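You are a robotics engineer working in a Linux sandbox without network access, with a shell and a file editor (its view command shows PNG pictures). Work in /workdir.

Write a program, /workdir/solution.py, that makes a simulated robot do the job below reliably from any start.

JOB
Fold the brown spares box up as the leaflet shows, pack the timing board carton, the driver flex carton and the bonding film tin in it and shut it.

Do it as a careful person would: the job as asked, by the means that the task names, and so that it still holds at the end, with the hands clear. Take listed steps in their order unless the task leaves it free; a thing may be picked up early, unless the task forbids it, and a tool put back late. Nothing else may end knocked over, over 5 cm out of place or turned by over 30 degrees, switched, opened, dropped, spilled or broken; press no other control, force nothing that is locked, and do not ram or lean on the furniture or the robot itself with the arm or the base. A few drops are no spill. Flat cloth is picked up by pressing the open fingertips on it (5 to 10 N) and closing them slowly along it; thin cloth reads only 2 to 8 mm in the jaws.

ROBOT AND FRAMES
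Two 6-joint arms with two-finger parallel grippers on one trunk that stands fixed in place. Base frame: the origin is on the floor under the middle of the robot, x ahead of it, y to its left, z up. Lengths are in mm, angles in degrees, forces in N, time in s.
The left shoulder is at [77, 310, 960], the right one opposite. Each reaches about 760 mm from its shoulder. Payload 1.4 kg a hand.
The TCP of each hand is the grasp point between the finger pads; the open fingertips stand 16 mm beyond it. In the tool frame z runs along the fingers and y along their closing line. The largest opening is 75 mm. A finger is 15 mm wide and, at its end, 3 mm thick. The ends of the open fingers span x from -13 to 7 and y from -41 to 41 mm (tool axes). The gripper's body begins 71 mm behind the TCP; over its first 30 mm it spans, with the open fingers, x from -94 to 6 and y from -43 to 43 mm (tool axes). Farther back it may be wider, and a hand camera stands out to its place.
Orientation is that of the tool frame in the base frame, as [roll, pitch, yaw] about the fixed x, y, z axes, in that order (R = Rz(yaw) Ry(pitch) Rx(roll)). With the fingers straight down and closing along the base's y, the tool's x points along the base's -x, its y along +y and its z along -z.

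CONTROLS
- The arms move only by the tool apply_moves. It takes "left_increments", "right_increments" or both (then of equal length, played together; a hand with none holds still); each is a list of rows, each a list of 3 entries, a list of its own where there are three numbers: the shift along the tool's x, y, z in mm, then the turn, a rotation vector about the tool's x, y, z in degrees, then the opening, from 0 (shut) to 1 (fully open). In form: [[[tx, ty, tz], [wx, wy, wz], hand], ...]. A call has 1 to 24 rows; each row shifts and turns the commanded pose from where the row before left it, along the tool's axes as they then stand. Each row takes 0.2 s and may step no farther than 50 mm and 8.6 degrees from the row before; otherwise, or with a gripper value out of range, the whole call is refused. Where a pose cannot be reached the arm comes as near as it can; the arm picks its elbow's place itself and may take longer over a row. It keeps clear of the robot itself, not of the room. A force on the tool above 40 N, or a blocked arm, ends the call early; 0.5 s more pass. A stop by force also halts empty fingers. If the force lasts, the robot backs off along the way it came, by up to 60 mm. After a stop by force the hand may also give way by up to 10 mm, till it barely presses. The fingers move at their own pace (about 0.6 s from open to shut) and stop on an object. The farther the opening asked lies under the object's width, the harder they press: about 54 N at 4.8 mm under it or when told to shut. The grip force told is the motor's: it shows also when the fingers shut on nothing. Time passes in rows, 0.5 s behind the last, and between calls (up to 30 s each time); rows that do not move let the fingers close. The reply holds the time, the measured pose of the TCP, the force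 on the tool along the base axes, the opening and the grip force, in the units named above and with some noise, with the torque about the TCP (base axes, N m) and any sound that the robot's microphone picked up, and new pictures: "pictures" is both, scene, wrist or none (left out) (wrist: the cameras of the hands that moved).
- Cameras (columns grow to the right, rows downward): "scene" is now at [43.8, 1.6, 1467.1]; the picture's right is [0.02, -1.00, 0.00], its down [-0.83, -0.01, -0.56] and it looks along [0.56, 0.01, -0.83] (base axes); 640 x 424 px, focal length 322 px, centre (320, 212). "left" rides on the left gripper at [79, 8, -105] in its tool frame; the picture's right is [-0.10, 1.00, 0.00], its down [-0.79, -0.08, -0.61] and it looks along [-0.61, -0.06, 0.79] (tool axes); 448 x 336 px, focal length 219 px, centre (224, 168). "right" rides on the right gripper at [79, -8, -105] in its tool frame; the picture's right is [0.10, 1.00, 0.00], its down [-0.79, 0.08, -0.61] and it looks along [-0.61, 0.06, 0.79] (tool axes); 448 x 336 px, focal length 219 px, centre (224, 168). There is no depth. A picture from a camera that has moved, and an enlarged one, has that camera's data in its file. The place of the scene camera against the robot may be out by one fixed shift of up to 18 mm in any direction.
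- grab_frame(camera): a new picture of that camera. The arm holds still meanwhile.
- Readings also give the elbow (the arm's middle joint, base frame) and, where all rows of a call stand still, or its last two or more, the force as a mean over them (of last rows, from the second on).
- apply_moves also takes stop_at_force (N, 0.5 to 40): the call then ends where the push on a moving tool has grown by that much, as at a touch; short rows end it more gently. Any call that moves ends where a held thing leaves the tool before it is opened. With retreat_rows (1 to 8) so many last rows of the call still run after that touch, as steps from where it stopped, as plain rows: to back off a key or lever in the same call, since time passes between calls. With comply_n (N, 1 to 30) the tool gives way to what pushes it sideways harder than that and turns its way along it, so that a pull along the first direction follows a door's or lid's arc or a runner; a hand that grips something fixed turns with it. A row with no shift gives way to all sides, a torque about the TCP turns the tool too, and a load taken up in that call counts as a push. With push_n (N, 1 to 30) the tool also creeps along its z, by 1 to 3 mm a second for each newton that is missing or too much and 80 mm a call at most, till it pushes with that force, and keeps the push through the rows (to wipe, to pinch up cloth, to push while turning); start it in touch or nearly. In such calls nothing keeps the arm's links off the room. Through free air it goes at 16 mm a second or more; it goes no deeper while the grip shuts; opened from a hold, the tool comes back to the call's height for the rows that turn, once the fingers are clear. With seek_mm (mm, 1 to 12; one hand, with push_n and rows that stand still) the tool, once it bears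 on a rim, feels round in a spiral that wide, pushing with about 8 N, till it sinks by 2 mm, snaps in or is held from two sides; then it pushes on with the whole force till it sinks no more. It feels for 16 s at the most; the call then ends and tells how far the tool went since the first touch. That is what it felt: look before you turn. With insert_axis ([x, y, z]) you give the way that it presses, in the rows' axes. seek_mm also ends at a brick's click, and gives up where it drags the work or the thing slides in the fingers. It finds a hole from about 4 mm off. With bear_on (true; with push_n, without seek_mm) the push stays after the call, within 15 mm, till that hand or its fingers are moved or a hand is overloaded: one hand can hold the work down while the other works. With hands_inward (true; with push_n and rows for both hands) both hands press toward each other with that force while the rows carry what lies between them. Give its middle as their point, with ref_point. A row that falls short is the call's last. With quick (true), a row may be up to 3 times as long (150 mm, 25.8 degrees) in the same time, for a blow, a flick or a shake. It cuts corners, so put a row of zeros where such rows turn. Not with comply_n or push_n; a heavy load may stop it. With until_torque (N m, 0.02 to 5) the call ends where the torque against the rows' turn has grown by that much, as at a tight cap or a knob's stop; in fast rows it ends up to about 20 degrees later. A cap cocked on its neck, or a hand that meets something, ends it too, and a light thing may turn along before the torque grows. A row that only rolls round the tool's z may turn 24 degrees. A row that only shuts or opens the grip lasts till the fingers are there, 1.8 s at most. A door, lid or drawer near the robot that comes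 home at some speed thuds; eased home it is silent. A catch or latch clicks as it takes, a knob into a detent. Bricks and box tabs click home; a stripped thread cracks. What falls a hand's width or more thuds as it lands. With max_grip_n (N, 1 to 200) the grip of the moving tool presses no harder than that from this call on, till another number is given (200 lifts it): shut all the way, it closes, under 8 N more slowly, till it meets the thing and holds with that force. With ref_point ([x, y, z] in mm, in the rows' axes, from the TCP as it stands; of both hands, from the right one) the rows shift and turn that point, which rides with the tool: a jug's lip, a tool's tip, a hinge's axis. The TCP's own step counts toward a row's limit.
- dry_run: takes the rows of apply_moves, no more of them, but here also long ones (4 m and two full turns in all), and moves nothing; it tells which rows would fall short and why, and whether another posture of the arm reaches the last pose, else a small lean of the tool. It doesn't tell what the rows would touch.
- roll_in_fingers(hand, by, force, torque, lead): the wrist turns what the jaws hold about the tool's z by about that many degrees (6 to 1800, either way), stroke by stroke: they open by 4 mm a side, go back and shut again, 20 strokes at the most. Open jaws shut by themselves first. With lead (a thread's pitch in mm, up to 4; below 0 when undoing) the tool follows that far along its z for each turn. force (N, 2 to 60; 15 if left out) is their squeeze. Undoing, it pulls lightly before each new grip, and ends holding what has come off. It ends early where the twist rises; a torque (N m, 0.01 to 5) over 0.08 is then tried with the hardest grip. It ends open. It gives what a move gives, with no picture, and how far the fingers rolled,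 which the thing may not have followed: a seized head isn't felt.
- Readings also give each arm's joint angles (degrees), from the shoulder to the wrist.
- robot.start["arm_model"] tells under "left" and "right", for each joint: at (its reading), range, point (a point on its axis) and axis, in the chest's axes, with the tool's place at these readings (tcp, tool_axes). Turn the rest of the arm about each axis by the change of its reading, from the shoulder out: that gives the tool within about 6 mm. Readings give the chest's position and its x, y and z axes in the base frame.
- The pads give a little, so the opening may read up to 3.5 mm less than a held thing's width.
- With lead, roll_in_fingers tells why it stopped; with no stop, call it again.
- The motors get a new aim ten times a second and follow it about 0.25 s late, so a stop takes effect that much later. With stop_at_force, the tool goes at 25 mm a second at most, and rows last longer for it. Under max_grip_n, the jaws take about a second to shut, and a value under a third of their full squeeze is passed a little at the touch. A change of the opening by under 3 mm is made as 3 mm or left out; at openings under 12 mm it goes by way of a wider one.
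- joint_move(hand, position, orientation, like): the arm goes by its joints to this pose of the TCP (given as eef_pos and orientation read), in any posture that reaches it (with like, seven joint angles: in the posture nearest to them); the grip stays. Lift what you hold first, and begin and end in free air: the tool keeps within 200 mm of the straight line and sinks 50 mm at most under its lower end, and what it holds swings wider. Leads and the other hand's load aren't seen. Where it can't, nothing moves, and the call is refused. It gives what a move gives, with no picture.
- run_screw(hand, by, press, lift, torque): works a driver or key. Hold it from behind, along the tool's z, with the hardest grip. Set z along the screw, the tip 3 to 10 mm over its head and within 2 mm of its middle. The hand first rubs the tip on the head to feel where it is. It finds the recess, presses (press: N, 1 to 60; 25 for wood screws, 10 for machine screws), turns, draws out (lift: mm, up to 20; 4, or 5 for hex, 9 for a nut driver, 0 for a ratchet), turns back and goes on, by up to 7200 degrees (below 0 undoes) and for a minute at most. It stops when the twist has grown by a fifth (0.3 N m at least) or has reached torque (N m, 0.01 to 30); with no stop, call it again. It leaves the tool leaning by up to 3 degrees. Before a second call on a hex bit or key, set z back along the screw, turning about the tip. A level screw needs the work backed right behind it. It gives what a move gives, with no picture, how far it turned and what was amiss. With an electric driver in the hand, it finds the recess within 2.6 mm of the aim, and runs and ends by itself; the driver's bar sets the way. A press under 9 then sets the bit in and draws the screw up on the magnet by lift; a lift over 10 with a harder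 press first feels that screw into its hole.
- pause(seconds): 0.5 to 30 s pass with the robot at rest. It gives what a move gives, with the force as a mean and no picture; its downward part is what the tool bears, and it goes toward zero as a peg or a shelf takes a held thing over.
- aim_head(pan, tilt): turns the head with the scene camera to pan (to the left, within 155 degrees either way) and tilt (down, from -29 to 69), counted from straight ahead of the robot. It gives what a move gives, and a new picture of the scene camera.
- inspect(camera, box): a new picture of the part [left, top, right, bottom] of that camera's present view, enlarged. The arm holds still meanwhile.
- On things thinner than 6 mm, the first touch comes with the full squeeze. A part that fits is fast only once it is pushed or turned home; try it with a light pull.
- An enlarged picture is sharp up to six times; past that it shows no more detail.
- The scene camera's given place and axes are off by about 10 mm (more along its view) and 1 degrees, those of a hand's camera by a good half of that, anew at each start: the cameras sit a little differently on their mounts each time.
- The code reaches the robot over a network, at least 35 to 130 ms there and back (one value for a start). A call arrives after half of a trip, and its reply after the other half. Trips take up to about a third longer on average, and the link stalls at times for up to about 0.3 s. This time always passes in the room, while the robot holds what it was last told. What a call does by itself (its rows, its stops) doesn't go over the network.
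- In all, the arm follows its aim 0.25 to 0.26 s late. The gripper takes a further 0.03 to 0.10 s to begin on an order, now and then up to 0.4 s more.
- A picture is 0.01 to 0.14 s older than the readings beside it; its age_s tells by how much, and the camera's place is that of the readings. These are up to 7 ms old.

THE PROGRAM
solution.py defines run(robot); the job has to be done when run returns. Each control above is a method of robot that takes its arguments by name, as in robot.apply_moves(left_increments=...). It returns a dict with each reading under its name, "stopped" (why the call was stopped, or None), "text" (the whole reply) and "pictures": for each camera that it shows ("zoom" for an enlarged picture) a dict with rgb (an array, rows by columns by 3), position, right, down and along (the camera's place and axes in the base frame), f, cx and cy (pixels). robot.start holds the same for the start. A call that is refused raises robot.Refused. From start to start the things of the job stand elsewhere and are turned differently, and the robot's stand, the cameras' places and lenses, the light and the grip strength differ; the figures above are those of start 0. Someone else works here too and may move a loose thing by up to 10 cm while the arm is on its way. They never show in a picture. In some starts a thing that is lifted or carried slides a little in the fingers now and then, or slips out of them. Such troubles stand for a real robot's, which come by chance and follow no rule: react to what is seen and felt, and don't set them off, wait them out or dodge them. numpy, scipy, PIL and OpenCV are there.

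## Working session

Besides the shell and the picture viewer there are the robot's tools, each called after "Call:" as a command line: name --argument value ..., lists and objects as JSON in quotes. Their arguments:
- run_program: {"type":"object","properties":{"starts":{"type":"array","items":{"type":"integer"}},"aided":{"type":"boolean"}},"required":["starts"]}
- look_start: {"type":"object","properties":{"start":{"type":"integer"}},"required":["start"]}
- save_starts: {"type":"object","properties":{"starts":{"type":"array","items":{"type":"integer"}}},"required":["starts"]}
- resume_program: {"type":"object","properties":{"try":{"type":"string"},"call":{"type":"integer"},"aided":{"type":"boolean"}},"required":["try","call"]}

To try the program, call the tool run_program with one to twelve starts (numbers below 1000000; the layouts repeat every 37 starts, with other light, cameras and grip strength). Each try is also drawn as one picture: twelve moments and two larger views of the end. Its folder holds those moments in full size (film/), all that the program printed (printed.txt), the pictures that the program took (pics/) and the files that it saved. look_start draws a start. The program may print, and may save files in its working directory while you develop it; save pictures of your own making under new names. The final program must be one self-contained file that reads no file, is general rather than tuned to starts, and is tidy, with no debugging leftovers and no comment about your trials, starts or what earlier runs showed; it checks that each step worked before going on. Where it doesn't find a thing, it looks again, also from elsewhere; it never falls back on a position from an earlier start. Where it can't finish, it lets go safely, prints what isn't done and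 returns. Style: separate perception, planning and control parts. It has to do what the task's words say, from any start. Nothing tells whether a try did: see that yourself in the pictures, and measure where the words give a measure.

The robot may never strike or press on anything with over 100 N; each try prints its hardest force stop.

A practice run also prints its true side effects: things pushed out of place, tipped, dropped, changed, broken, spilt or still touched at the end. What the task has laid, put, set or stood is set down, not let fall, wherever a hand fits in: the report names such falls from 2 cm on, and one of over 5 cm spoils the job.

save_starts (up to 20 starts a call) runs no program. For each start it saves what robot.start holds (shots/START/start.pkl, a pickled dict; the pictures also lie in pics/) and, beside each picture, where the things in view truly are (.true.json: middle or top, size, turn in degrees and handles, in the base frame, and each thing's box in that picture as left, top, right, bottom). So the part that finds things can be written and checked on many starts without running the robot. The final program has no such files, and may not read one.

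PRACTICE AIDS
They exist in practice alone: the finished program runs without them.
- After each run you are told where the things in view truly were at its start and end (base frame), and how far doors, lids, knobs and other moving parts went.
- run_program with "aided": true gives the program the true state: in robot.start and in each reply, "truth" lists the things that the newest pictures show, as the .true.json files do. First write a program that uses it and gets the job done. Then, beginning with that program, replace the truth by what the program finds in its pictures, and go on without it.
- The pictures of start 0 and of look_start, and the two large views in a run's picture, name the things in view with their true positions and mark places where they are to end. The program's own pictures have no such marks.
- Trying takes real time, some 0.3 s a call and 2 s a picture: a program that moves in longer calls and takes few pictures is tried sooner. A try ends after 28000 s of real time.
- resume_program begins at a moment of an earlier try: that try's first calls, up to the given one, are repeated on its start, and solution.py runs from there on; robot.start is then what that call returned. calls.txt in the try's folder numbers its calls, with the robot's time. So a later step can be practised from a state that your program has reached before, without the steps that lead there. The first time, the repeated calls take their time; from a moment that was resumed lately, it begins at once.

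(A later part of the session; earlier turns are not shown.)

```bash
cd /workdir; cat src2/geo.py src2/blank.py src2/see.py
```

```text
from contextlib import suppress
from functools import partial
from itertools import product

import cv2
import numpy as np
from scipy import ndimage
from scipy.optimize import least_squares
from scipy.spatial.transform import Rotation

# =============================================================================
# Geometry. Poses are 4 x 4 matrices; lengths in mm, angles in degrees.
# =============================================================================

X, Y, Z = np.eye(3)


class Trouble(Exception):
    """A step of the job cannot be finished."""


def sin(degrees):
    return np.sin(np.radians(degrees))


def cos(degrees):
    return np.cos(np.radians(degrees))


def direction(degrees):
    return np.array([cos(degrees), sin(degrees)])


def length(vector):
    return float(np.linalg.norm(vector))


def wrap(degrees, period=360.0):
    """The same angle between minus and plus half a period."""
    return (degrees + period / 2) % period - period / 2


def rot(axis, degrees):
    x, y, z = np.asarray(axis) / length(axis)
    cross = np.array([[0, -z, y], [z, 0, -x], [-y, x, 0]])
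    return np.eye(3) + sin(degrees) * cross + (1 - cos(degrees)) * cross @ cross


def rotvec(rotation):
    return Rotation.from_matrix(rotation).as_rotvec(degrees=True)


def frame(rotation=np.eye(3), origin=(0, 0, 0)):
    pose = np.eye(4)
    pose[:3, :3], pose[:3, 3] = rotation, origin
    return pose


def level(x, y, z, yaw):
    return frame(rot(Z, yaw), [x, y, z])


def shift(offset):
    return frame(origin=offset)


def turn_about(point, axis, degrees):
    rotation = rot(axis, degrees)
    return frame(rotation, point - rotation @ point)


def nudge(twist):
    """The pose for a shift followed by a rotation vector."""
    return frame(Rotation.from_rotvec(twist[3:], degrees=True).as_matrix(), twist[:3])


def twist_of(pose):
    return np.r_[pose[:3, 3], rotvec(pose[:3, :3])]


def inverse(pose):
    return frame(pose[:3, :3].T, -pose[:3, :3].T @ pose[:3, 3])


def apply(pose, points):
    return np.asarray(points, float) @ pose[:3, :3].T + pose[:3, 3]


def yaw_of(pose):
    return float(np.degrees(np.arctan2(pose[1, 0], pose[0, 0])))


def apart(first, last):
    """How far two level poses lie apart, and by how much they are turned against each other."""
    return length(last[:2, 3] - first[:2, 3]), abs(wrap(yaw_of(last) - yaw_of(first)))


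def is_near(first, last, distance, turn):
    return bool(np.all(np.less(apart(first, last), (distance, turn))))


def between(first, last, part):
    return first @ nudge(twist_of(inverse(first) @ last) * part)


def steps_between(first, last, stride, turn):
    """How many steps of at most this stride and turn lead from one pose to another."""
    twist = twist_of(inverse(first) @ last)
    return int(np.ceil(max(length(twist[:3]) / stride, length(twist[3:]) / turn, 1)))


def cuboid(xs, ys, zs):
    return np.array(list(product(xs, ys, zs)), float)


def orthonormal(*columns):
    return Rotation.from_matrix(np.column_stack(columns)).as_matrix()
from geo import *

# =============================================================================
# The box. Its frame lies on the table under the middle of its base: x to the
# right, y towards the lid, z up. A crease reads 0 when flat and 90 when folded.
# =============================================================================

CARD = 2.7
LEFT, RIGHT = SIDES = (-1, 1)
BLANK_MIDDLE = np.array([0, 56.0, 0])


def mirrored(outline):
    return [(-x, y) for x, y in outline[::-1]]


def symmetric(half):
    return half + mirrored(half)


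class Panel:
    """A flat part of the blank and the crease that joins it to its parent."""

    def __init__(self, parent, crease, axis, outline):
        self.parent = parent
        self.crease = np.array([*crease, CARD / 2])
        self.axis = np.array(axis, float)
        self.outline = np.array(outline, float)


def die_cut():
    """The panels by name, parents first, with their outlines counter-clockwise."""
    panels = {
        'base': Panel(None, (0, 0), X, symmetric([(86.5, -69), (86.5, 69)])),
        'front': Panel('base', (0, -69), -X, symmetric([(88, -114.2), (88, -74), (86.8, -69)])),
        'top': Panel('front', (0, -114.2), -X, symmetric([(83.5, -120.9), (83.9, -114.2)])),
        'inner': Panel('top', (0, -120.9), -X, symmetric(
            [(29.9, -162.7), (31.8, -165.7), (63.3, -165.7), (65.1, -162.7), (81, -162.7), (83.5, -120.9)])),
        'back': Panel('base', (0, 69), X, symmetric([(86.5, 69), (86.5, 113.8)])),
        'lid': Panel('back', (0, 113.8), X, symmetric([(82.9, 113.8), (82.9, 241.8)])),
        'flap': Panel('lid', (0, 241.8), X, symmetric([(77.1, 241.8), (65.7, 278.8)])),
    }
    for side, place in ((RIGHT, list), (LEFT, mirrored)):
        panels['side', side] = Panel('base', (86.5 * side, 0), -side * Y, place(
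            [(86.5, -65.8), (131.7, -65.8), (131.7, 65.8), (86.5, 65.8)]))
        panels['front ear', side] = Panel(('side', side), (0, -65.8), -X, place(
            [(89.9, -65.8), (89.9, -123.6), (119.8, -123.6), (129.7, -103.4), (129.7, -65.8)]))
        panels['back ear', side] = Panel(('side', side), (0, 65.8), X, place(
            [(89.9, 65.8), (129.7, 65.8), (129.7, 98.5), (120.1, 117.8), (89.9, 117.8)]))
        panels['wing', side] = Panel('lid', (82 * side, 0), -side * Y, place(
            [(82, 120.4), (89.3, 121.8), (97.9, 128.3), (107.8, 140.5), (119.3, 160.8), (119.3, 220.8), (82, 236)]))
    return panels


PANELS = die_cut()
SLOTS = [np.array(place([(29.4, -64), (29.4, -59.8), (66.1, -59.8), (66.1, -64)])) for place in (list, mirrored)]


def panel_poses(folds):
    """For each panel, the pose that takes it from the flat blank to where these crease angles put it."""
    poses = {'base': np.eye(4)}
    for name, panel in PANELS.items():
        if panel.parent:
            poses[name] = poses[panel.parent] @ turn_about(panel.crease, panel.axis, folds[name])
    return poses


def on_card(point):
    def within(outline):
        return cv2.pointPolygonTest(np.float32(outline), (float(point[0]), float(point[1])), True) > -0.01
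    return any(within(panel.outline) for panel in PANELS.values()) and not any(map(within, SLOTS))


def edge_points(outline):
    """Points 5 mm apart along an outline, and its direction at each."""
    samples = []
    for first, last in zip(outline, np.roll(outline, -1, 0)):
        span = length(last - first)
        along = np.r_[last - first, 0] / span
        count = int(span / 5) if span > 8 else 0
        samples += [(np.r_[first, 0] + along * (2.5 + (span - 5) * (k + 0.5) / count), along) for k in range(count)]
    return np.array(samples).transpose(1, 0, 2)


def flat_rim():
    """Points along the cut edges of the flat blank, their directions, and the ways that lead off the card."""
    outlines = [panel.outline for panel in PANELS.values()] + SLOTS
    points, tangents = np.hstack([edge_points(outline) for outline in outlines])
    normals = np.cross(tangents, Z)
    cut = [not on_card(point) for point in points + 1.2 * normals]
    return points[cut] + Z * CARD, tangents[cut], normals[cut]


RIM, RIM_TANGENTS, RIM_NORMALS = flat_rim()
RIM_SLITS = np.array([on_card(point) for point in RIM + 6 * RIM_NORMALS])
EDGES = {name: edge_points(panel.outline) for name, panel in PANELS.items()}
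CORNERS = {name: np.array([[*corner, z] for z in (0, CARD) for corner in panel.outline])
           for name, panel in PANELS.items()}


def panel_corners(box, folds):
    return [apply(box @ pose, CORNERS[name]) for name, pose in panel_poses(folds).items()]


def panel_edges(box, folds, along=0.0):
    """Points along all edges of all panels, on both faces; each moved on by so much along its edge."""
    return np.vstack([apply(box @ pose, EDGES[name][0] + along * EDGES[name][1] + Z * face)
                      for name, pose in panel_poses(folds).items() for face in (0, CARD)])


def with_walls(side, front_ear, back_ear):
    """Crease angles that are the same on the left and on the right."""
    return {(name, each): angle for each in SIDES
            for name, angle in (('side', side), ('front ear', front_ear), ('back ear', back_ear))}


FLAT = {name: 0.0 for name in PANELS}
TRAY = {**FLAT, **with_walls(90, 90, 87), 'front': 90, 'top': 90, 'inner': 90}
SHUT = {**TRAY, 'back': 88, 'lid': 92, 'flap': 88, ('wing', LEFT): 90, ('wing', RIGHT): 90}


class Item:
    """A thing to be packed. Its frame lies under its middle, with x along its length."""

    HEIGHT = 18.0

    def __init__(self, name, hue, size, berth, symmetry):
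        self.name = name
        self.hue = hue              # direction of its colour in the plane of log red/green and log blue/green
        self.size = np.array(size)
        self.berth = berth          # its place in the box, lengthwise along y
        self.symmetry = symmetry    # a turn after which it grips and packs as before
        self.round = symmetry < 90
        if self.round:
            outline = direction(np.arange(0, 360, 10)).T * self.size / 2
        else:
            corners = np.array([[1, 1], [-1, 1], [-1, -1], [1, -1]]) * self.size / 2
            outline = np.vstack([corners, edge_points(corners)[0, :, :2]])
        self.points = np.array([[*point, z] for z in (0, self.HEIGHT) for point in outline])
        self.radius = float(np.linalg.norm(outline, axis=1).max())

    def turns(self):
        """The turns about its upright axis that leave it as it was."""
        return [level(0, 0, 0, yaw) for yaw in range(0, 360, self.symmetry)]

    def berths(self, box):
        return [box @ level(*self.berth, CARD, 90) @ turn for turn in self.turns()]


ITEMS = [Item('timing board carton', 21, (92, 46), (-44, 2), 180),
         Item('driver flex carton', 125, (50, 46), (36, 32), 90),
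         Item('bonding film tin', -134, (46, 46), (36, -22), 30)]
from blank import *

# =============================================================================
# Perception
# =============================================================================

CARD_HUE = -54


def log_colours(rgb):
    """Each pixel's log red/green and log blue/green."""
    logs = np.log(cv2.GaussianBlur(np.float32(rgb), (0, 0), 0.8) + 8)
    return logs[..., ::2] - logs[..., 1:2]


def colour_cast(picture):
    """The colour that grey has for this camera."""
    rgb = np.asarray(picture['rgb'])
    return np.median(log_colours(rgb)[rgb[..., 1] > np.percentile(rgb[..., 1], 30)], axis=0)


def sample(image, pixels, outside=np.nan):
    return ndimage.map_coordinates(image, [pixels[..., 1], pixels[..., 0]], order=1, cval=outside)


class View:
    """A picture with its camera."""

    def __init__(self, picture, cast=0.0):
        self.rgb = np.asarray(picture['rgb'])
        self.focal = picture['f']
        self.centre = np.array([picture['cx'], picture['cy']]) - 0.5
        self.pose = frame(orthonormal(picture['right'], picture['down'], picture['along']), picture['position'])
        self.colours = log_colours(self.rgb) - cast
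        self.brown = cv2.GaussianBlur(np.float32(self.rgb[..., 0]) - self.rgb[..., 2], (0, 0), 0.7)
        self.card = np.float32(self.tint(CARD_HUE, 0.8) > 0.15)
        self.hidden = np.zeros_like(self.card)

    def hide(self, solids, margin):
        """Marks what these convex solids, given by their corners, may cover."""
        mask = filled(self.card.shape, [self.project(corners) for corners in solids])
        self.hidden = cv2.dilate(mask, np.ones((2 * margin + 1,) * 2))

    def tint(self, hue, strictness=1.2):
        """How strongly each pixel has this hue."""
        along, across = self.colours @ direction(hue), self.colours @ direction(hue + 90)
        return np.float32(along - strictness * np.abs(across))

    def project(self, points, camera=None):
        seen = apply(inverse(self.pose if camera is None else camera), points)
        return self.centre + self.focal * seen[..., :2] / np.maximum(seen[..., 2:], 1)

    def plan(self, image, xs, ys, height, outside=0.0):
        """The image as seen from straight above, on a level plane."""
        x, y = np.meshgrid(xs, ys, indexing='ij')
        pixels = np.float32(self.project(np.stack([x, y, np.full_like(x, height)], -1)))
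        return cv2.remap(image, pixels[..., 0], pixels[..., 1], cv2.INTER_LINEAR, borderValue=outside)

    def behind(self, points, height):
        """The places of a level plane that these points hide."""
        eye = self.pose[:3, 3]
        return eye + (points - eye) * (height - eye[2]) / (points[:, 2:] - eye[2])

    def silhouette(self, box, folds):
        return filled(self.rgb.shape[:2], [self.project(corners) for corners in panel_corners(box, folds)])


def filled(shape, point_sets):
    """A mask with the convex hulls of the point sets, given as columns and rows."""
    mask = np.zeros(shape, np.uint8)
    for points in point_sets:
        cv2.fillConvexPoly(mask, cv2.convexHull(np.int32(np.round(points * 16))), 1, shift=4)
    return np.float32(mask)


def search_box(view, guess, folds, distance, most_turn):
    """The box's pose, within this distance and turn of the guess, that covers the most of the card's colour."""
    cell, reach, height = 5.0, 380.0, guess[2, 3]
    xs, ys = np.arange(-200, 1100, cell), np.arange(-900, 900, cell)
    card = view.plan((view.card - 0.3) * (1 - view.hidden), xs, ys, height)
    size = int(2 * reach / cell) + 1
    too_far = np.hypot(xs[:1 - size, None] + reach - guess[0, 3], ys[:1 - size] + reach - guess[1, 3]) > distance
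    best = (-np.inf, guess)
    for turn in range(-most_turn, most_turn + 1, 3):
        pose = guess @ frame(rot(Z, turn))
        shadows = [view.behind(corners, height) - pose[:3, 3] for corners in panel_corners(pose, folds)]
        shape = filled((size, size), [(shadow[:, 1::-1] + reach) / cell for shadow in shadows])
        cover = np.where(too_far, -np.inf, cv2.matchTemplate(card, shape, cv2.TM_CCORR))
        row, column = np.unravel_index(cover.argmax(), cover.shape)
        if cover.max() > best[0]:
            best = (cover.max(), frame(pose[:3, :3], [xs[row] + reach, ys[column] + reach, height]))
    return best[1]


def search_folds(view, box, folds, free):
    """The angles of the free creases with which the box covers the most of the card's colour."""
    gain = (view.card - 0.5) * (1 - view.hidden)
    degree = 0.3 * (view.focal / length(box[:3, 3] - view.pose[:3, 3])) ** 2

    def merit(trial):
        return (view.silhouette(box, trial) * gain).sum() - degree * sum(abs(trial[name] - folds[name]) for name in free)

    best = folds
    if 'back' in free and 'lid' in free:
        best = max([best] + [{**best, 'back': back, 'lid': lid} for back, lid in product(range(0, 91, 10), repeat=2)],
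                   key=merit)
    for name in free:
        angles = np.arange(best[name] % 6 - 18, 125 if name == 'flap' else 102, 6)
        best = max(({**best, name: angle} for angle in angles), key=merit)
    return best


def across(pixels, further):
    """Unit vectors square to the ways from some pixels to others."""
    ways = further - pixels
    return np.c_[ways[:, 1], -ways[:, 0]] / (np.linalg.norm(ways, axis=1)[:, None] + 1e-9)


def card_ends(view, pixels, normals, reach):
    """Where the card ends in the picture, within reach of each pixel along its normal; and which ends were found."""
    offsets = np.arange(-reach - 1, reach + 1.01, 0.5)
    profiles = sample(view.brown, pixels[:, None] + offsets[None, :, None] * normals[:, None])
    drops = np.nan_to_num(profiles[:, :-4] - profiles[:, 4:])
    peak = np.clip(drops.argmax(1), 1, drops.shape[1] - 2)
    before, at, after = (drops[np.arange(len(peak)), peak + k] for k in (-1, 0, 1))
    fine = np.clip(0.5 * (before - after) / np.minimum(before - 2 * at + after, -1e-6), -1, 1)
    ends = pixels + (offsets[peak + 2] + 0.5 * fine)[:, None] * normals
    found = np.isfinite(profiles).all(1) & (at > 8) & (at >= before) & (at >= after)
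    return ends, found & (sample(view.hidden, ends, 1) < 0.1)


def fit_ends(pixels_for, ends, normals, damping, reach):
    """The change that brings a model's pixels onto the card's ends, its information matrix, and how many then fit."""
    def misses(change):
        return ((pixels_for(change) - ends) * normals).sum(1)

    change = np.zeros(len(damping))
    for turn in range(8):
        miss = misses(change)
        if turn % 4 == 0:
            slopes = np.array([(misses(change + step) - miss) / 1e-3 for step in np.eye(len(change)) * 1e-3]).T
        weights = 1 / (1 + (miss / max(0.3, 0.5 * reach * 0.7 ** turn)) ** 2) ** 2
        information = slopes.T @ (slopes * weights[:, None]) + np.diag(damping) * (0.001 if reach < 7 else 0.03)
        change -= np.linalg.solve(information, slopes.T @ (weights * miss))
    return change, information, np.abs(misses(change))


def locate_camera(view, box, reaches=(30, 20, 12, 8, 5, 3, 2, 2)):
    """The true pose of the camera from the flat blank in its picture, its covariance, and how many points fit."""
    camera = inverse(box) @ view.pose
    for reach in reaches:
        pixels = view.project(RIM, camera)
        normals = across(pixels, view.project(RIM + RIM_TANGENTS, camera))
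        normals *= np.sign((normals * (view.project(RIM + RIM_NORMALS, camera) - pixels)).sum(1))[:, None]
        ends, found = card_ends(view, pixels, normals, reach)
        found &= ~(RIM_SLITS & (reach > 3))
        if found.sum() < 15:
            return view.pose, None, 0
        twist, information, misses = fit_ends(lambda change: view.project(RIM[found], camera @ nudge(change)),
                                              ends[found], normals[found], [1, 1, 1, 9, 9, 9], reach)
        camera = camera @ nudge(twist)
    return box @ camera, np.linalg.inv(information), int((misses < 1).sum())


def fit_box(view, box, folds, free, reaches):
    """The box's pose and the free creases' angles that fit its outline to the picture; and the share that fits."""
    def changed(change):
        return box @ level(*change[:2], 0, change[2]), {**folds, **{
            name: folds[name] + angle for name, angle in zip(free, change[3:])}}

    for reach in reaches:
        mask = view.silhouette(box, folds)
        pixels = view.project(panel_edges(box, folds))
        normals = across(pixels, view.project(panel_edges(box, folds, 1.0)))
        normals *= np.where(sample(mask, pixels + 4 * normals, 1) < 0.5, 1, -1)[:, None]
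        outer = (sample(mask, pixels + 1.4 * normals, 1) < 0.5) & (sample(mask, pixels + 6 * normals, 1) < 0.5)
        outer &= sample(view.hidden, pixels, 1) < 0.1
        ends, found = card_ends(view, pixels, normals, reach)
        found &= outer
        if found.sum() < 15:
            return box, folds, 0.0
        change, _, misses = fit_ends(lambda change: view.project(panel_edges(*changed(change))[found]),
                                     ends[found], normals[found], [1, 1, 4] + [300] * len(free), reach)
        box, folds = changed(change)
    return box, folds, float((misses < 2.5).sum() / outer.sum())


def locate_box(view, box, folds, free):
    """As fit_box, from a rough pose and with no good guess of the free creases' angles."""
    box, folds, _ = fit_box(view, box, search_folds(view, box, folds, free), (), (16, 12, 8, 5))
    return fit_box(view, box, search_folds(view, box, folds, free), free, (8, 5, 3, 2, 2))


def item_candidates(view, item, table, count=3):
    """The places on the table where the picture has the most of the item's colour."""
    xs, ys = np.arange(170.0, 720, 4), np.arange(-560.0, 560, 4)
    tint = np.maximum(view.plan(view.tint(item.hue), xs, ys, table + Item.HEIGHT / 2), 0) ** 2
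    blobs = ndimage.gaussian_filter(tint, 4) - ndimage.gaussian_filter(tint, 12)
    rows, columns = np.nonzero(blobs == ndimage.maximum_filter(blobs, 21))
    order = np.argsort(-blobs[rows, columns])[:count]
    return [np.array([xs[rows[k]], ys[columns[k]], table]) for k in order]


def locate_item(view, item, near):
    """The pose of the item, if the picture shows it near this place and at its height."""
    around = filled(view.card.shape, [view.project(near + item.points * [1, 1, 0] * (1 + 45 / item.size.min()) @ turn)
                                      for turn in (rot(Z, yaw) for yaw in range(0, 180, 20))])
    labels, count = ndimage.label(ndimage.binary_opening((view.tint(item.hue) > 0.22) & (around > 0)))
    if count == 0:
        return None
    sizes = np.bincount(labels.ravel())[1:]
    rows, columns = np.nonzero(np.r_[False, sizes > 0.1 * sizes.max()][labels])
    ways = direction(np.arange(0, 360, 7.5))
    extents = (np.c_[columns, rows] @ ways).max(0)
    scale = view.focal / length(near - view.pose[:3, 3])

    def misses(place):
        pixels = view.project(apply(level(*place[:2], near[2], place[2]), item.points))
        return ((pixels @ ways).max(0) - extents) / scale - place[3]

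    fits = [least_squares(misses, [*near[:2], yaw, 0], loss='soft_l1', max_nfev=30)
            for yaw in ([0] if item.round else [0, 45, 90, 135])]
    fit = min(fits, key=lambda each: each.cost)
    misfit = np.sqrt(np.mean((fit.fun + fit.x[3]) ** 2))
    return level(*fit.x[:2], near[2], fit.x[2]) if misfit < 8 else None


class Room:
    """The free part of the table: between its near edge and the foot of the leaflet."""

    def __init__(self, view, table):
        xs, ys = np.arange(150.0, 1000, 4), np.arange(-400.0, 400, 4)
        white = view.plan(np.log(np.float32(view.rgb.min(2)) + 8), xs, ys, table)
        bare = (view.plan(view.card + view.hidden, xs, ys, table, 1) < 0.3) & ((xs > 350) & (xs < 600))[:, None]
        white -= np.median(white[bare])
        gap = (np.percentile(white, 60, axis=1) < -0.5) & (xs < 350)
        self.edge = xs[gap].max(initial=xs[0]) + 8
        paper = (white > 0.55 * np.percentile(white[xs > 600], 92)) & (xs > 540)[:, None]
        paper &= view.plan(view.hidden, xs, ys, table, 1) < 0.1
        labels, _ = ndimage.label(ndimage.binary_closing(ndimage.binary_opening(paper), iterations=2))
        rows, columns = np.nonzero(labels == 1 + np.bincount(labels.ravel(), minlength=2)[1:].argmax())
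        if len(rows) < 400:
            raise Trouble('the leaflet is not to be seen')
        sheet = filled(paper.shape, [np.c_[columns, rows]])
        labels, count = ndimage.label(ndimage.binary_opening(sheet * view.plan(view.card, xs, ys, table) > 0.3))
        self.drawings = [cuboid(xs, ys, (table,))[labels.ravel() == k + 1] for k in range(count)]    # brown like the box
        sheet[-1] = 1
        self.leaflet = np.c_[ndimage.minimum_filter1d(xs[sheet.argmax(0)], 15), ys]

    def short_of_leaflet(self, points):
        """How far each of these points lies in front of the leaflet."""
        return np.interp(points[..., 1], self.leaflet[:, 1], self.leaflet[:, 0]) - points[..., 0]
```

```bash
cd /workdir; sed -n 330,436p src2/job.py; cat use.sh lg.sh dev2/build.py dev2/ed.py; ls dev2
```

```text
    rig.move_both({LEFT: [Step(box @ raised(grip, -6), push=5 * out - 4 * Z), side_wall_pressed(hands)],
                   RIGHT: [middle(86, 9, -22, 0, (-6, 3)), middle(85, 12, -22, 0, (-6, 4))]}, stride=5)
    rig.move(RIGHT, middle(71, 36, -22, 0, (-5, 2)), middle(50, 64, -22, 0, (-3, 0)), middle(22, 76, -30, 0, (-3, 0)), stride=7)
    hands.follow_holder()
    bench.folds.update(front=66, top=8, inner=8)
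    bench.find_box('front', held=True)
    if bench.folds['front'] < 45:
        raise Trouble('the front wall has not come up')


def catch_front(hands):
    """Brings the right hand before a front wall that has been rolled once and has sprung open."""
    hands.go({RIGHT: front_jaws(hands).step(INNER, 45, 60, -42, 44)})
    hands.rig.move(LEFT, side_wall_pressed(hands))


def roll_front(hands, height):
    """One finger leads the wall's upper half over and down, while the other comes to stand behind the wall."""
    rig, arm, jaws = hands.rig, hands.arms[RIGHT], front_jaws(hands)
    outer, _, inner = jaws.fingers()
    x = jaws.place(arm.pose, INNER, arm.width)[0]
    rig.move(RIGHT, inner(x, height, -42, 44, (-2, 0)), turn=4, stride=8, max_grip_n=15)
    rig.steer(RIGHT, inner(-2, height, -42, 44, (-4, 0)), inner(-16, (height + 64) / 2, -42, 44, (-6, -3)),
              inner(-27, 61, -42, 44, (-5, -5)))
    rig.steer(RIGHT, outer(1.4, 33, -35, 41, (-6, -5)), outer(1.4, 35, -15, 37, (-5, -5)), outer(1.4, 30, 0, 34, (-4, -6)),
              outer(1.4, 19, 0, 31, (-3, -6)), axes=[Z], most=4)
    rig.move(RIGHT, *[outer(1.4, 19, 0, width, (-3, -width / 5)) for width in (28, 25, 22, 18, 14)])
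    rig.move(RIGHT, Step(opening=0), max_grip_n=25)
    rig.move(RIGHT, jaws.step(0, jaws.place(arm.pose)[0], 19, 0, 0, (0, -4)))
    rig.check_grip(RIGHT, FRONT_WALL, 'the rolled wall')


def latch_front(hands, inset):
    """The left fingers press on the rolled wall, while the right ones work its tabs to and fro till they click home."""
    rig, jaws, clicks = hands.rig, front_jaws(hands), hands.rig.clicks
    x, z = jaws.place(hands.arms[RIGHT].pose)
    top = fingertip_on(hands.bench.box, LEFT, 62, inset - 69 - x, CARD + 46, 22)
    rig.move(LEFT, Step(drawn_back(top, 25), 0), stride=15)
    rig.move(LEFT, Step(drawn_back(top, 8)))
    rig.settle(LEFT, within=2)
    down = top[:3, 2] - Z
    rig.move(LEFT, Step(raised(top, -2)), Step(push=13 * down), stride=3)
    for opening, squeeze, press in 2 * [(14, 12, 13), (14, 12, 2), (14, 12, 13), (0, 12, 8), (0, 35, 13)]:
        if rig.clicks == clicks:
            rig.move_both({LEFT: [Step(push=press * down), Step(), Step()],
                           RIGHT: [jaws.step(0, x, z, 0, 0, opening=opening), Step(), Step()]}, max_grip_n=squeeze)
    hands.let_up(LEFT, top, 25)


# =============================================================================
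# The job: folding the lid
# =============================================================================

WINGS = [('wing', RIGHT), ('wing', LEFT)]
LID_FOLDED = {'back': 21, 'flap': 32, **dict.fromkeys(WINGS, 65)}   # the least angles at which these creases have to rest


def fold_lid(hands):
    """The right hand holds the front wall; the left raises the back wall and folds the lid's wings and flap in."""
    bench = hands.bench
    make_way(hands)
    hands.take_wall(RIGHT, front_wall_grip(-30), FRONT_WALL, 60)
    if not lid_is_folded(bench.folds):
        hands.carry(hands.station('lid'))
    wings = [wing for wing in WINGS if bench.folds[wing] < LID_FOLDED[wing]]
    if bench.folds['back'] < (38 if wings else LID_FOLDED['back']):
        raise_back(hands)
    for _, side in wings:
        fold_wing(hands, side)
    if bench.folds['flap'] < LID_FOLDED['flap']:
        fold_flap(hands)
    hands.park(LEFT)
    hands.carry(hands.station('front'))
    hands.leave_wall()
    hands.look(*LID_FOLDED)
    if not lid_is_folded(bench.folds):
        raise Trouble('the lid has sprung back too far')


def lid_is_folded(folds):
    return all(folds[name] >= least for name, least in LID_FOLDED.items())


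def raise_back(hands):
    """Tips the box so that the lid comes off the table, pinches the lid and bends the back wall upright."""
    rig, bench, box, grip = hands.rig, hands.bench, hands.bench.box, hands.grip
    rest = max(bench.folds['back'], 0)
    tip = max(27 - rest, 0)
    rig.move(RIGHT, *[Step(tipped(box, part * tip) @ raised(grip, 1)) for part in (1 / 3, 2 / 3, 1)])
    hands.go({LEFT: lid_pinch(tipped(box, tip), rest, opening=60, back=80)})
    rig.move(LEFT, lid_pinch(tipped(box, tip), rest, opening=60), stride=15)
    rig.grip(LEFT, 40, CARD, 'the lid')
    way = [(tipped(box, min(tip, angle)), max(rest, slope), lift)
           for angle, slope, lift in ((27, 0, 0), (24, 5, 2), (21, 10, 4), (18, 15, 5), (12, 24, 5), (6, 33, 5), (0, 42, 5))]
    way += [(box, slope, 5 + max(0, slope - 75) / 30) for slope in np.linspace(48, 90, 8)]
    rig.move_both({RIGHT: [counter_hold(pose, grip, slope, lift) for pose, slope, lift in way],
                   LEFT: [lid_pinch(pose, slope, -max(0, slope - 78) / 2, push=lift) for pose, slope, lift in way]})
    rig.wait(5)
    rig.move(LEFT, *[lid_pinch(box, slope, push=(slope - 48) / 10) for slope in np.linspace(80, 48, 5)])
    rig.move_both({LEFT: [lid_pinch(box, 48, opening=30), Step(), lid_pinch(box, 48, opening=40, back=85)],
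                   RIGHT: [Step(box @ grip, push=-6 * Z, point=TIP), Step(), Step()]})
    bench.folds.update(back=45, flap=min(bench.folds['flap'], 20))
    bench.find_box('back', held=True)
    if bench.folds['back'] < 38:
        raise Trouble('the back wall has not stayed up')


#!/bin/bash
# use.sh 'python statements with robot in scope'
cat > /workdir/solution.py <<EOT
import sys
sys.path.insert(0,'/workdir/dev2'); sys.dont_write_bytecode=True
import h
from h import *
def run(robot):
    $1
EOT
#!/bin/bash
# lg.sh run first last
awk -v a=$2 -v b=$3 '{n=($1+0>0)?$1+0:($1=="STEP"?last:$2+0); if($1+0>0)last=$1+0; if(n>=a&&n<=b)print}' runs/$1/log.txt | cut -c1-${4:-190} | sed 's/ t=[0-9]*//; s/  */ /g'
"""Joins src2 into one file: build.py OUT"""
import re,sys
HEAD='''"""Folds the brown spares box, packs the two cartons and the tin in it, and shuts it.

The arms are soft and their readings are off, so the program first learns their errors from pictures of the flat
blank. It then follows the leaflet: sides, ears, rolled front wall, back wall, the lid's wings and flap, packing,
shutting. Each step is checked by sight or by feel, and tried again if it has gone wrong.

Parts: geometry, the box's model, perception, control, what is known of the table, planning, the job.
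"""
'''
parts=[]
for n in 'geo blank see ctl bench plan job'.split():
    s=open(f'/workdir/src2/{n}.py').read()
    parts.append(re.sub(r'^from \w+ import \*\n+','',s).rstrip('\n'))
open(sys.argv[1],'w').write(HEAD+'\n'+'\n\n\n'.join(parts)+'\n')
def sub(f,a,b,n=1):
    f='/workdir/'+(f if '/' in f else 'src2/'+f+'.py'); s=open(f).read(); assert s.count(a)>=1,(f,a); assert n==0 or s.count(a)==n,(f,a,s.count(a)); open(f,'w').write(s.replace(a,b))
build.py
ed.py
fake.py
fake2.py
h.py
items.py
t1.py
t10.py
t11.py
t12.py
t2.py
t3.py
t4.py
t5.py
t6.py
t7.py
t8.py
t9.py
x1.py
```

```bash
cd /workdir; cat dev2/h.py; ls runs/082_start13 | head -60; ls runs/082_start13/pics | tail -30
```

```text
"""Dev harness: logs truth, saves state after each step, resumes from a saved state."""
import sys,pickle,time,os; sys.path.insert(0,'/workdir/src2'); sys.dont_write_bytecode=True
import job,bench,ctl; from job import *
np.set_printoptions(precision=1,suppress=True,linewidth=200)
NAMES={'front wall':'front','wall top':'top','inner wall':'inner','back wall':'back','lid':'lid','lid flap':'flap'}
for s_,w_ in ((LEFT,'left'),(RIGHT,'right')): NAMES.update({w_+' side':('side',s_),w_+' front ear':('front ear',s_),w_+' back ear':('back ear',s_),w_+' lid wing':('wing',s_)})
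def short(n): return n if isinstance(n,str) else 'LR'[n[1]>0]+''.join(w[0] for w in n[0].split())
def who(depth=2):
    f=sys._getframe(depth)
    while f.f_back and (f.f_code.co_filename.endswith(('ctl.py','h.py','bench.py')) and not f.f_code.co_filename.endswith('job.py') or f.f_code.co_name in('go','approach','park','press_on','let_up','look')): f=f.f_back
    return f'{f.f_code.co_name}:{f.f_lineno}'
def log(*a):
    with open('log.txt','a') as f: print(*a,file=f)
class Spy:
    def __init__(s,robot,n=0,truth=None):
        s.robot=robot; s.start=robot.start; s.n=n; s.truth=truth or {}; s.Refused=robot.Refused; s.see(robot.start)
    def see(s,r):
        for t in r.get('truth',None) or []: s.truth[t['name'].replace('brown spares box ','')]=t
        return r
    def __getattr__(s,name):
        def f(*a,**k):
            s.n+=1; r=s.see(getattr(s.robot,name)(*a,**k))
            if r.get('stopped'): print('  !!',s.n,who(),r['stopped'])
            if 'left_joint angles' in r and name!='grab_frame':
                line=f"{s.n} {who()} t={r['clock']:.0f} {ang()} {tbox()} {r.get('heard') or ''}"
                if 'raise_front' in line and 'inner wall' in s.truth: line+=' iz=%d'%(s.truth['inner wall']['centre'][2]-741)
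                for side,arm in H.arms.items():
                    if arm.hand+'_increments' in k:
                        q=arm.reading; arm.read(r); B=inverse(H.bench.box)
                        line+=f" |{arm.hand[0]} {apply(B@arm.pose,arm.goal.point).round()} miss{(B[:3,:3]@arm.miss).round()} F{(-B[:3,:3]@np.array(r[arm.hand+'_contact_force'])).round()} w{arm.width}"
                log(line.replace('. ',' ').replace('.]',']').replace('  ',' ').replace('  ',' ').replace('[ ','['))
                with open('text.txt','a') as f: f.write(f"--- {s.n}\n"+r['text'][:r['text'].find('truth')]+'\n')
            return r
        return f
_L={}
def tfolds(): return {NAMES[k]:t['now'] for k,t in H.rig.robot.truth.items() if k in NAMES and 'now' in t}
def ang(full=False):
    F=tfolds(); out=' '.join(f'{short(k)}={v:.0f}' for k,v in F.items() if (abs(v)>1.5 if full else abs(v-_L.get(k,0))>1.5))
    _L.update({k:v for k,v in F.items() if full or abs(v-_L.get(k,0))>1.5}); return out
def tbox():
    t=H.rig.robot.truth.get('brown spares box'); return '' if t is None else '(%d,%d,%d%s)'%(*t['centre'][:2],t['yaw'],',tilt %d'%t['tilt'] if t['tilt'] else '')
def hook():
    fb,lb,cv=Bench.find_box,bench.locate_box,Rig.close_view; last={}
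    def locate(view,box,folds,free):
        r=lb(view,box,folds,free); last['share']=r[2]; n=H.rig.robot.n
        im=view.rgb.copy(); im[view.hidden>0]//=2; c,_=cv2.findContours(np.uint8(view.silhouette(r[0],r[1])),cv2.RETR_LIST,cv2.CHAIN_APPROX_NONE); cv2.drawContours(im,c,-1,(0,255,255),1)
        cv2.imwrite(f'fit_{n:03d}.jpg',im[...,::-1]); pickle.dump((view.rgb,view.pose,view.focal,view.centre,view.hidden>0,H.rig.casts['scene'],box,folds,free,tfolds()),open(f'fit_{n:03d}.pkl','wb')); return r
    def find_box(s,*free,**k):
        try: fb(s,*free,**k)
        finally:
            t=H.rig.robot.truth.get('brown spares box'); F=tfolds()
            log(f"  LOOK {H.rig.robot.n} {who()} share {last.get('share',0):.2f}",*( [s.box[:2,3]-t['centre'][:2],'%.1f'%wrap(yaw_of(s.box)-t['yaw'])] if t else []),*[f'{short(n)} {s.folds[n]:.0f}/{F.get(n,0):.0f}' for n in free])
    bench.locate_box=locate; Bench.find_box=find_box
    si=Bench.spot_item
    def spot(s,view,item,near):
        ok=si(s,view,item,near); t=H.rig.robot.truth.get(item.name); n=H.rig.robot.n
        pickle.dump((view.rgb,view.pose,view.focal,view.centre,view.colours.astype('f2'),item.name,near),open(f'item_{n:03d}.pkl','wb'))
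        log(f"  ITEM {n} {who()} {item.name}",ok,*([s.items[item][:2,3]-t['centre'][:2],'%.1f'%wrap(yaw_of(s.items[item])-t['yaw'],item.symmetry),'z',t['centre'][2],t['tilt']] if t and ok else [])); return ok
    Bench.spot_item=spot
    mb,hm=Bench.measure_box,Bench.box_has_moved
    def moved(s):
        n=H.rig.robot.n; r=hm(s)
        if H.rig.robot.n>n+1:
            log('  SUSPECT',n,who(),r,tbox()); v=H.rig.head; cv2.imwrite(f'moved_{n:03d}.png',np.hstack([v.rgb[...,::-1],np.uint8(np.dstack([v.card,s.last_card,v.silhouette(s.box,s.folds)])*255)]))
        return r
    Bench.box_has_moved=moved
    ca=Arm.calibrate
    def cal(s,x):
        r=ca(s,x); log('  CAL',s.hand,len(x),'%.2f'%r,s.offsets,apply(s.mount,s.chain.points[0])-s.chain.points[0]); return r
    Arm.calibrate=cal
def save(name):
    sp=H.rig.robot; H.rig.robot=None; items=H.bench.items; H.bench.items={ITEMS.index(i):p for i,p in items.items()}
    pickle.dump((H,sp.n,sp.truth),open(f'{name}.pkl','wb')); H.rig.robot=sp; H.bench.items=items
def begin(robot,path=None):
    global H
    if path is None: H=Hands(Spy(robot))
    else:
        H,n,truth=pickle.load(open(f'/workdir/runs/{path}.pkl','rb')); H.rig.robot=Spy(robot,n,truth); H.bench.items={ITEMS[i]:p for i,p in H.bench.items.items()}
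        if not hasattr(H.rig,'ignored'): H.rig.ignored=[]
    hook(); return H
def steps(which,quiet=()):
    for k in which:
        JS=job_steps(); ok=True
        for name,step,creases in (JS[4:7] if k==4 else [JS[k if k<4 else k+2]]): ok=ok and attempt(H,name,step,creases)
        save(f's{k}')
        line=f'{k} {name[:20]} {"" if ok else "FAILED "}call {H.rig.robot.n} t={H.rig.clock:.0f} {tbox()} {ang(True)}'; log('STEP',line)
        if k not in quiet or not ok: print(line)
        if not ok: return False
    return True

def whole(robot):
    begin(robot); ok=steps(range(16),quiet=range(15))
    with suppress(Trouble): H.park(*SIDES)
calls.txt
film
film.png
fit_007.jpg
fit_007.pkl
fit_035.jpg
fit_035.pkl
fit_062.jpg
fit_062.pkl
fit_086.jpg
fit_086.pkl
fit_106.jpg
fit_106.pkl
fit_115.jpg
fit_115.pkl
fit_124.jpg
fit_124.pkl
fit_133.jpg
fit_133.pkl
fit_156.jpg
fit_156.pkl
fit_178.jpg
fit_178.pkl
fit_202.jpg
fit_202.pkl
fit_228.jpg
fit_228.pkl
fit_254.jpg
fit_254.pkl
fit_271.jpg
fit_271.pkl
fit_280.jpg
fit_280.pkl
fit_335.jpg
fit_335.pkl
fit_351.jpg
fit_351.pkl
fit_362.jpg
fit_362.pkl
fit_389.jpg
fit_389.pkl
fit_393.jpg
fit_393.pkl
fit_420.jpg
fit_420.pkl
fit_444.jpg
fit_444.pkl
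fit_484.jpg
fit_484.pkl
fit_494.jpg
fit_494.pkl
fit_531.jpg
fit_531.pkl
fit_541.jpg
fit_541.pkl
fit_578.jpg
fit_578.pkl
fit_588.jpg
fit_588.pkl
fit_625.jpg
627_zoom.json
627_zoom.png
629_left.json
629_left.png
631_left.json
631_left.png
634_right.json
634_right.png
660_scene.json
660_scene.png
661_zoom.json
661_zoom.png
662_zoom.json
662_zoom.png
663_zoom.json
663_zoom.png
665_scene.json
665_scene.png
676_scene.json
676_scene.png
677_zoom.json
677_zoom.png
686_scene.json
686_scene.png
687_zoom.json
687_zoom.png
715_scene.json
715_scene.png
716_zoom.json
716_zoom.png
```

```bash
cd /workdir; grep -n "STEP\|While\|item" runs/082_start13/log.txt | tail -50 | cut -c1-220
```

```text
407:  ITEM 446 find_item:481 driver flex carton False
408:  ITEM 447 find_item:481 driver flex carton False
409:448 find_item:485 t=798 (432,-23,-55) |l [-342 213 212] miss[-1 2 -2] F[1 1 -0] w74.7
413:450 find_item:485 t=800 (432,-23,-55) |l [-150 92 210] miss[11 7 -4] F[1 1 1] w74.7
417:452 find_item:485 t=803 (432,-23,-55) |l [-303 38 216] miss[0 -1 2] F[-1 -1 0] w74.7
421:454 find_item:490 t=806 (432,-23,-55) |l [-483 114 205] miss[-1 0 1] F[0 -2 -1] w74.7
422:455 find_item:485 t=808 (432,-23,-55) |r [280 -226 211] miss[-2 -3 -3] F[1 2 0] w74.8
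424:457 find_item:488 t=810 (432,-23,-55) |r [240 -393 205] miss[-0 -5 1] F[-1 -1 -1] w74.8
425:STEP 13 pack the driver flex call 457 t=810 (432,-23,-55) Lfe=90 inner=88 top=91 front=89 Rfe=90 Ls=91 Rs=90 Lbe=87 back=29 Rbe=87 Lw=90 Rw=90 flap=50
426:  ITEM 458 find_item:481 bonding film tin True [10.1  2.8] -2.3 z 749.0 0
452:  ITEM 485 find_item:481 bonding film tin False
453:  ITEM 486 find_item:481 bonding film tin False
454:  ITEM 487 find_item:481 bonding film tin False
455:488 find_item:485 t=847 (432,-23,-55) |l [-340 212 210] miss[1 1 -4] F[1 2 0] w74.7
459:490 find_item:485 t=849 (432,-23,-55) |l [-149 90 210] miss[12 4 -4] F[1 -1 -1] w74.7
461:492 find_item:488 t=852 (432,-23,-55) |l [-485 116 205] miss[-3 1 1] F[-1 -2 1] w74.7
463:  ITEM 495 find_item:481 bonding film tin False
464:  ITEM 496 find_item:481 bonding film tin False
465:  ITEM 497 find_item:481 bonding film tin False
466:498 find_item:485 t=856 (432,-23,-55) |l [-342 212 211] miss[-1 1 -3] F[1 2 1] w74.7
470:500 find_item:485 t=858 (432,-23,-55) |l [-151 93 209] miss[10 8 -5] F[2 1 2] w74.7
472:502 find_item:488 t=861 (432,-23,-55) |l [-482 116 205] miss[0 1 1] F[0 -1 0] w74.7
501:  ITEM 532 find_item:481 bonding film tin False
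502:  ITEM 533 find_item:481 bonding film tin False
503:  ITEM 534 find_item:481 bonding film tin False
504:535 find_item:485 t=898 (432,-23,-55) |l [-341 213 211] miss[1 1 -3] F[1 2 1] w74.7
508:537 find_item:485 t=900 (432,-23,-55) |l [-149 94 210] miss[12 8 -4] F[-1 -1 -0] w74.7
510:539 find_item:488 t=904 (432,-23,-55) |l [-485 115 205] miss[-3 1 1] F[-1 -1 -1] w74.7
512:  ITEM 542 find_item:481 bonding film tin False
513:  ITEM 543 find_item:481 bonding film tin False
514:  ITEM 544 find_item:481 bonding film tin False
515:545 find_item:485 t=907 (432,-23,-55) |l [-341 211 210] miss[0 -0 -4] F[2 2 1] w74.7
519:547 find_item:485 t=909 (432,-23,-55) |l [-149 93 209] miss[11 8 -5] F[3 2 1] w74.7
521:549 find_item:488 t=912 (432,-23,-55) |l [-484 114 207] miss[-2 -0 3] F[-1 -1 -0] w74.7
550:  ITEM 579 find_item:481 bonding film tin False
551:  ITEM 580 find_item:481 bonding film tin False
552:  ITEM 581 find_item:481 bonding film tin False
553:582 find_item:485 t=949 (431,-23,-55) |l [-342 212 212] miss[-0 0 -2] F[1 1 1] w74.7
557:584 find_item:485 t=951 (431,-23,-55) |l [-152 90 209] miss[9 5 -5] F[2 0 1] w74.7
559:586 find_item:488 t=954 (431,-23,-55) |l [-485 116 206] miss[-2 2 2] F[-2 -1 -0] w74.7
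561:  ITEM 589 find_item:481 bonding film tin False
562:  ITEM 590 find_item:481 bonding film tin False
563:  ITEM 591 find_item:481 bonding film tin False
564:592 find_item:485 t=958 (431,-23,-55) |l [-342 210 211] miss[-0 -1 -3] F[1 2 2] w74.7
568:594 find_item:485 t=960 (431,-23,-55) |l [-153 92 207] miss[8 6 -7] F[3 1 1] w74.7
570:596 find_item:488 t=963 (431,-23,-55) |l [-487 114 206] miss[-5 -0 2] F[-0 -1 -0] w74.7
599:  ITEM 626 find_item:481 bonding film tin False
600:  ITEM 627 find_item:481 bonding film tin True [13.8  0.7] -6.0 z 752.0 0
601:STEP 14 pack the bonding fil call 627 t=996 (431,-23,-55) Lfe=90 inner=88 top=91 front=89 Rfe=90 Ls=91 Rs=90 Lbe=87 back=29 Rbe=87 Lw=90 Rw=90 flap=50
651:STEP 15 shut the box call 680 t=1081 (410,-72,-1) Lfe=90 inner=90 top=90 front=89 Rfe=90 Ls=91 Rs=90 Lbe=89 back=87 Rbe=89 Lw=90 lid=94 Rw=90 flap=84
```

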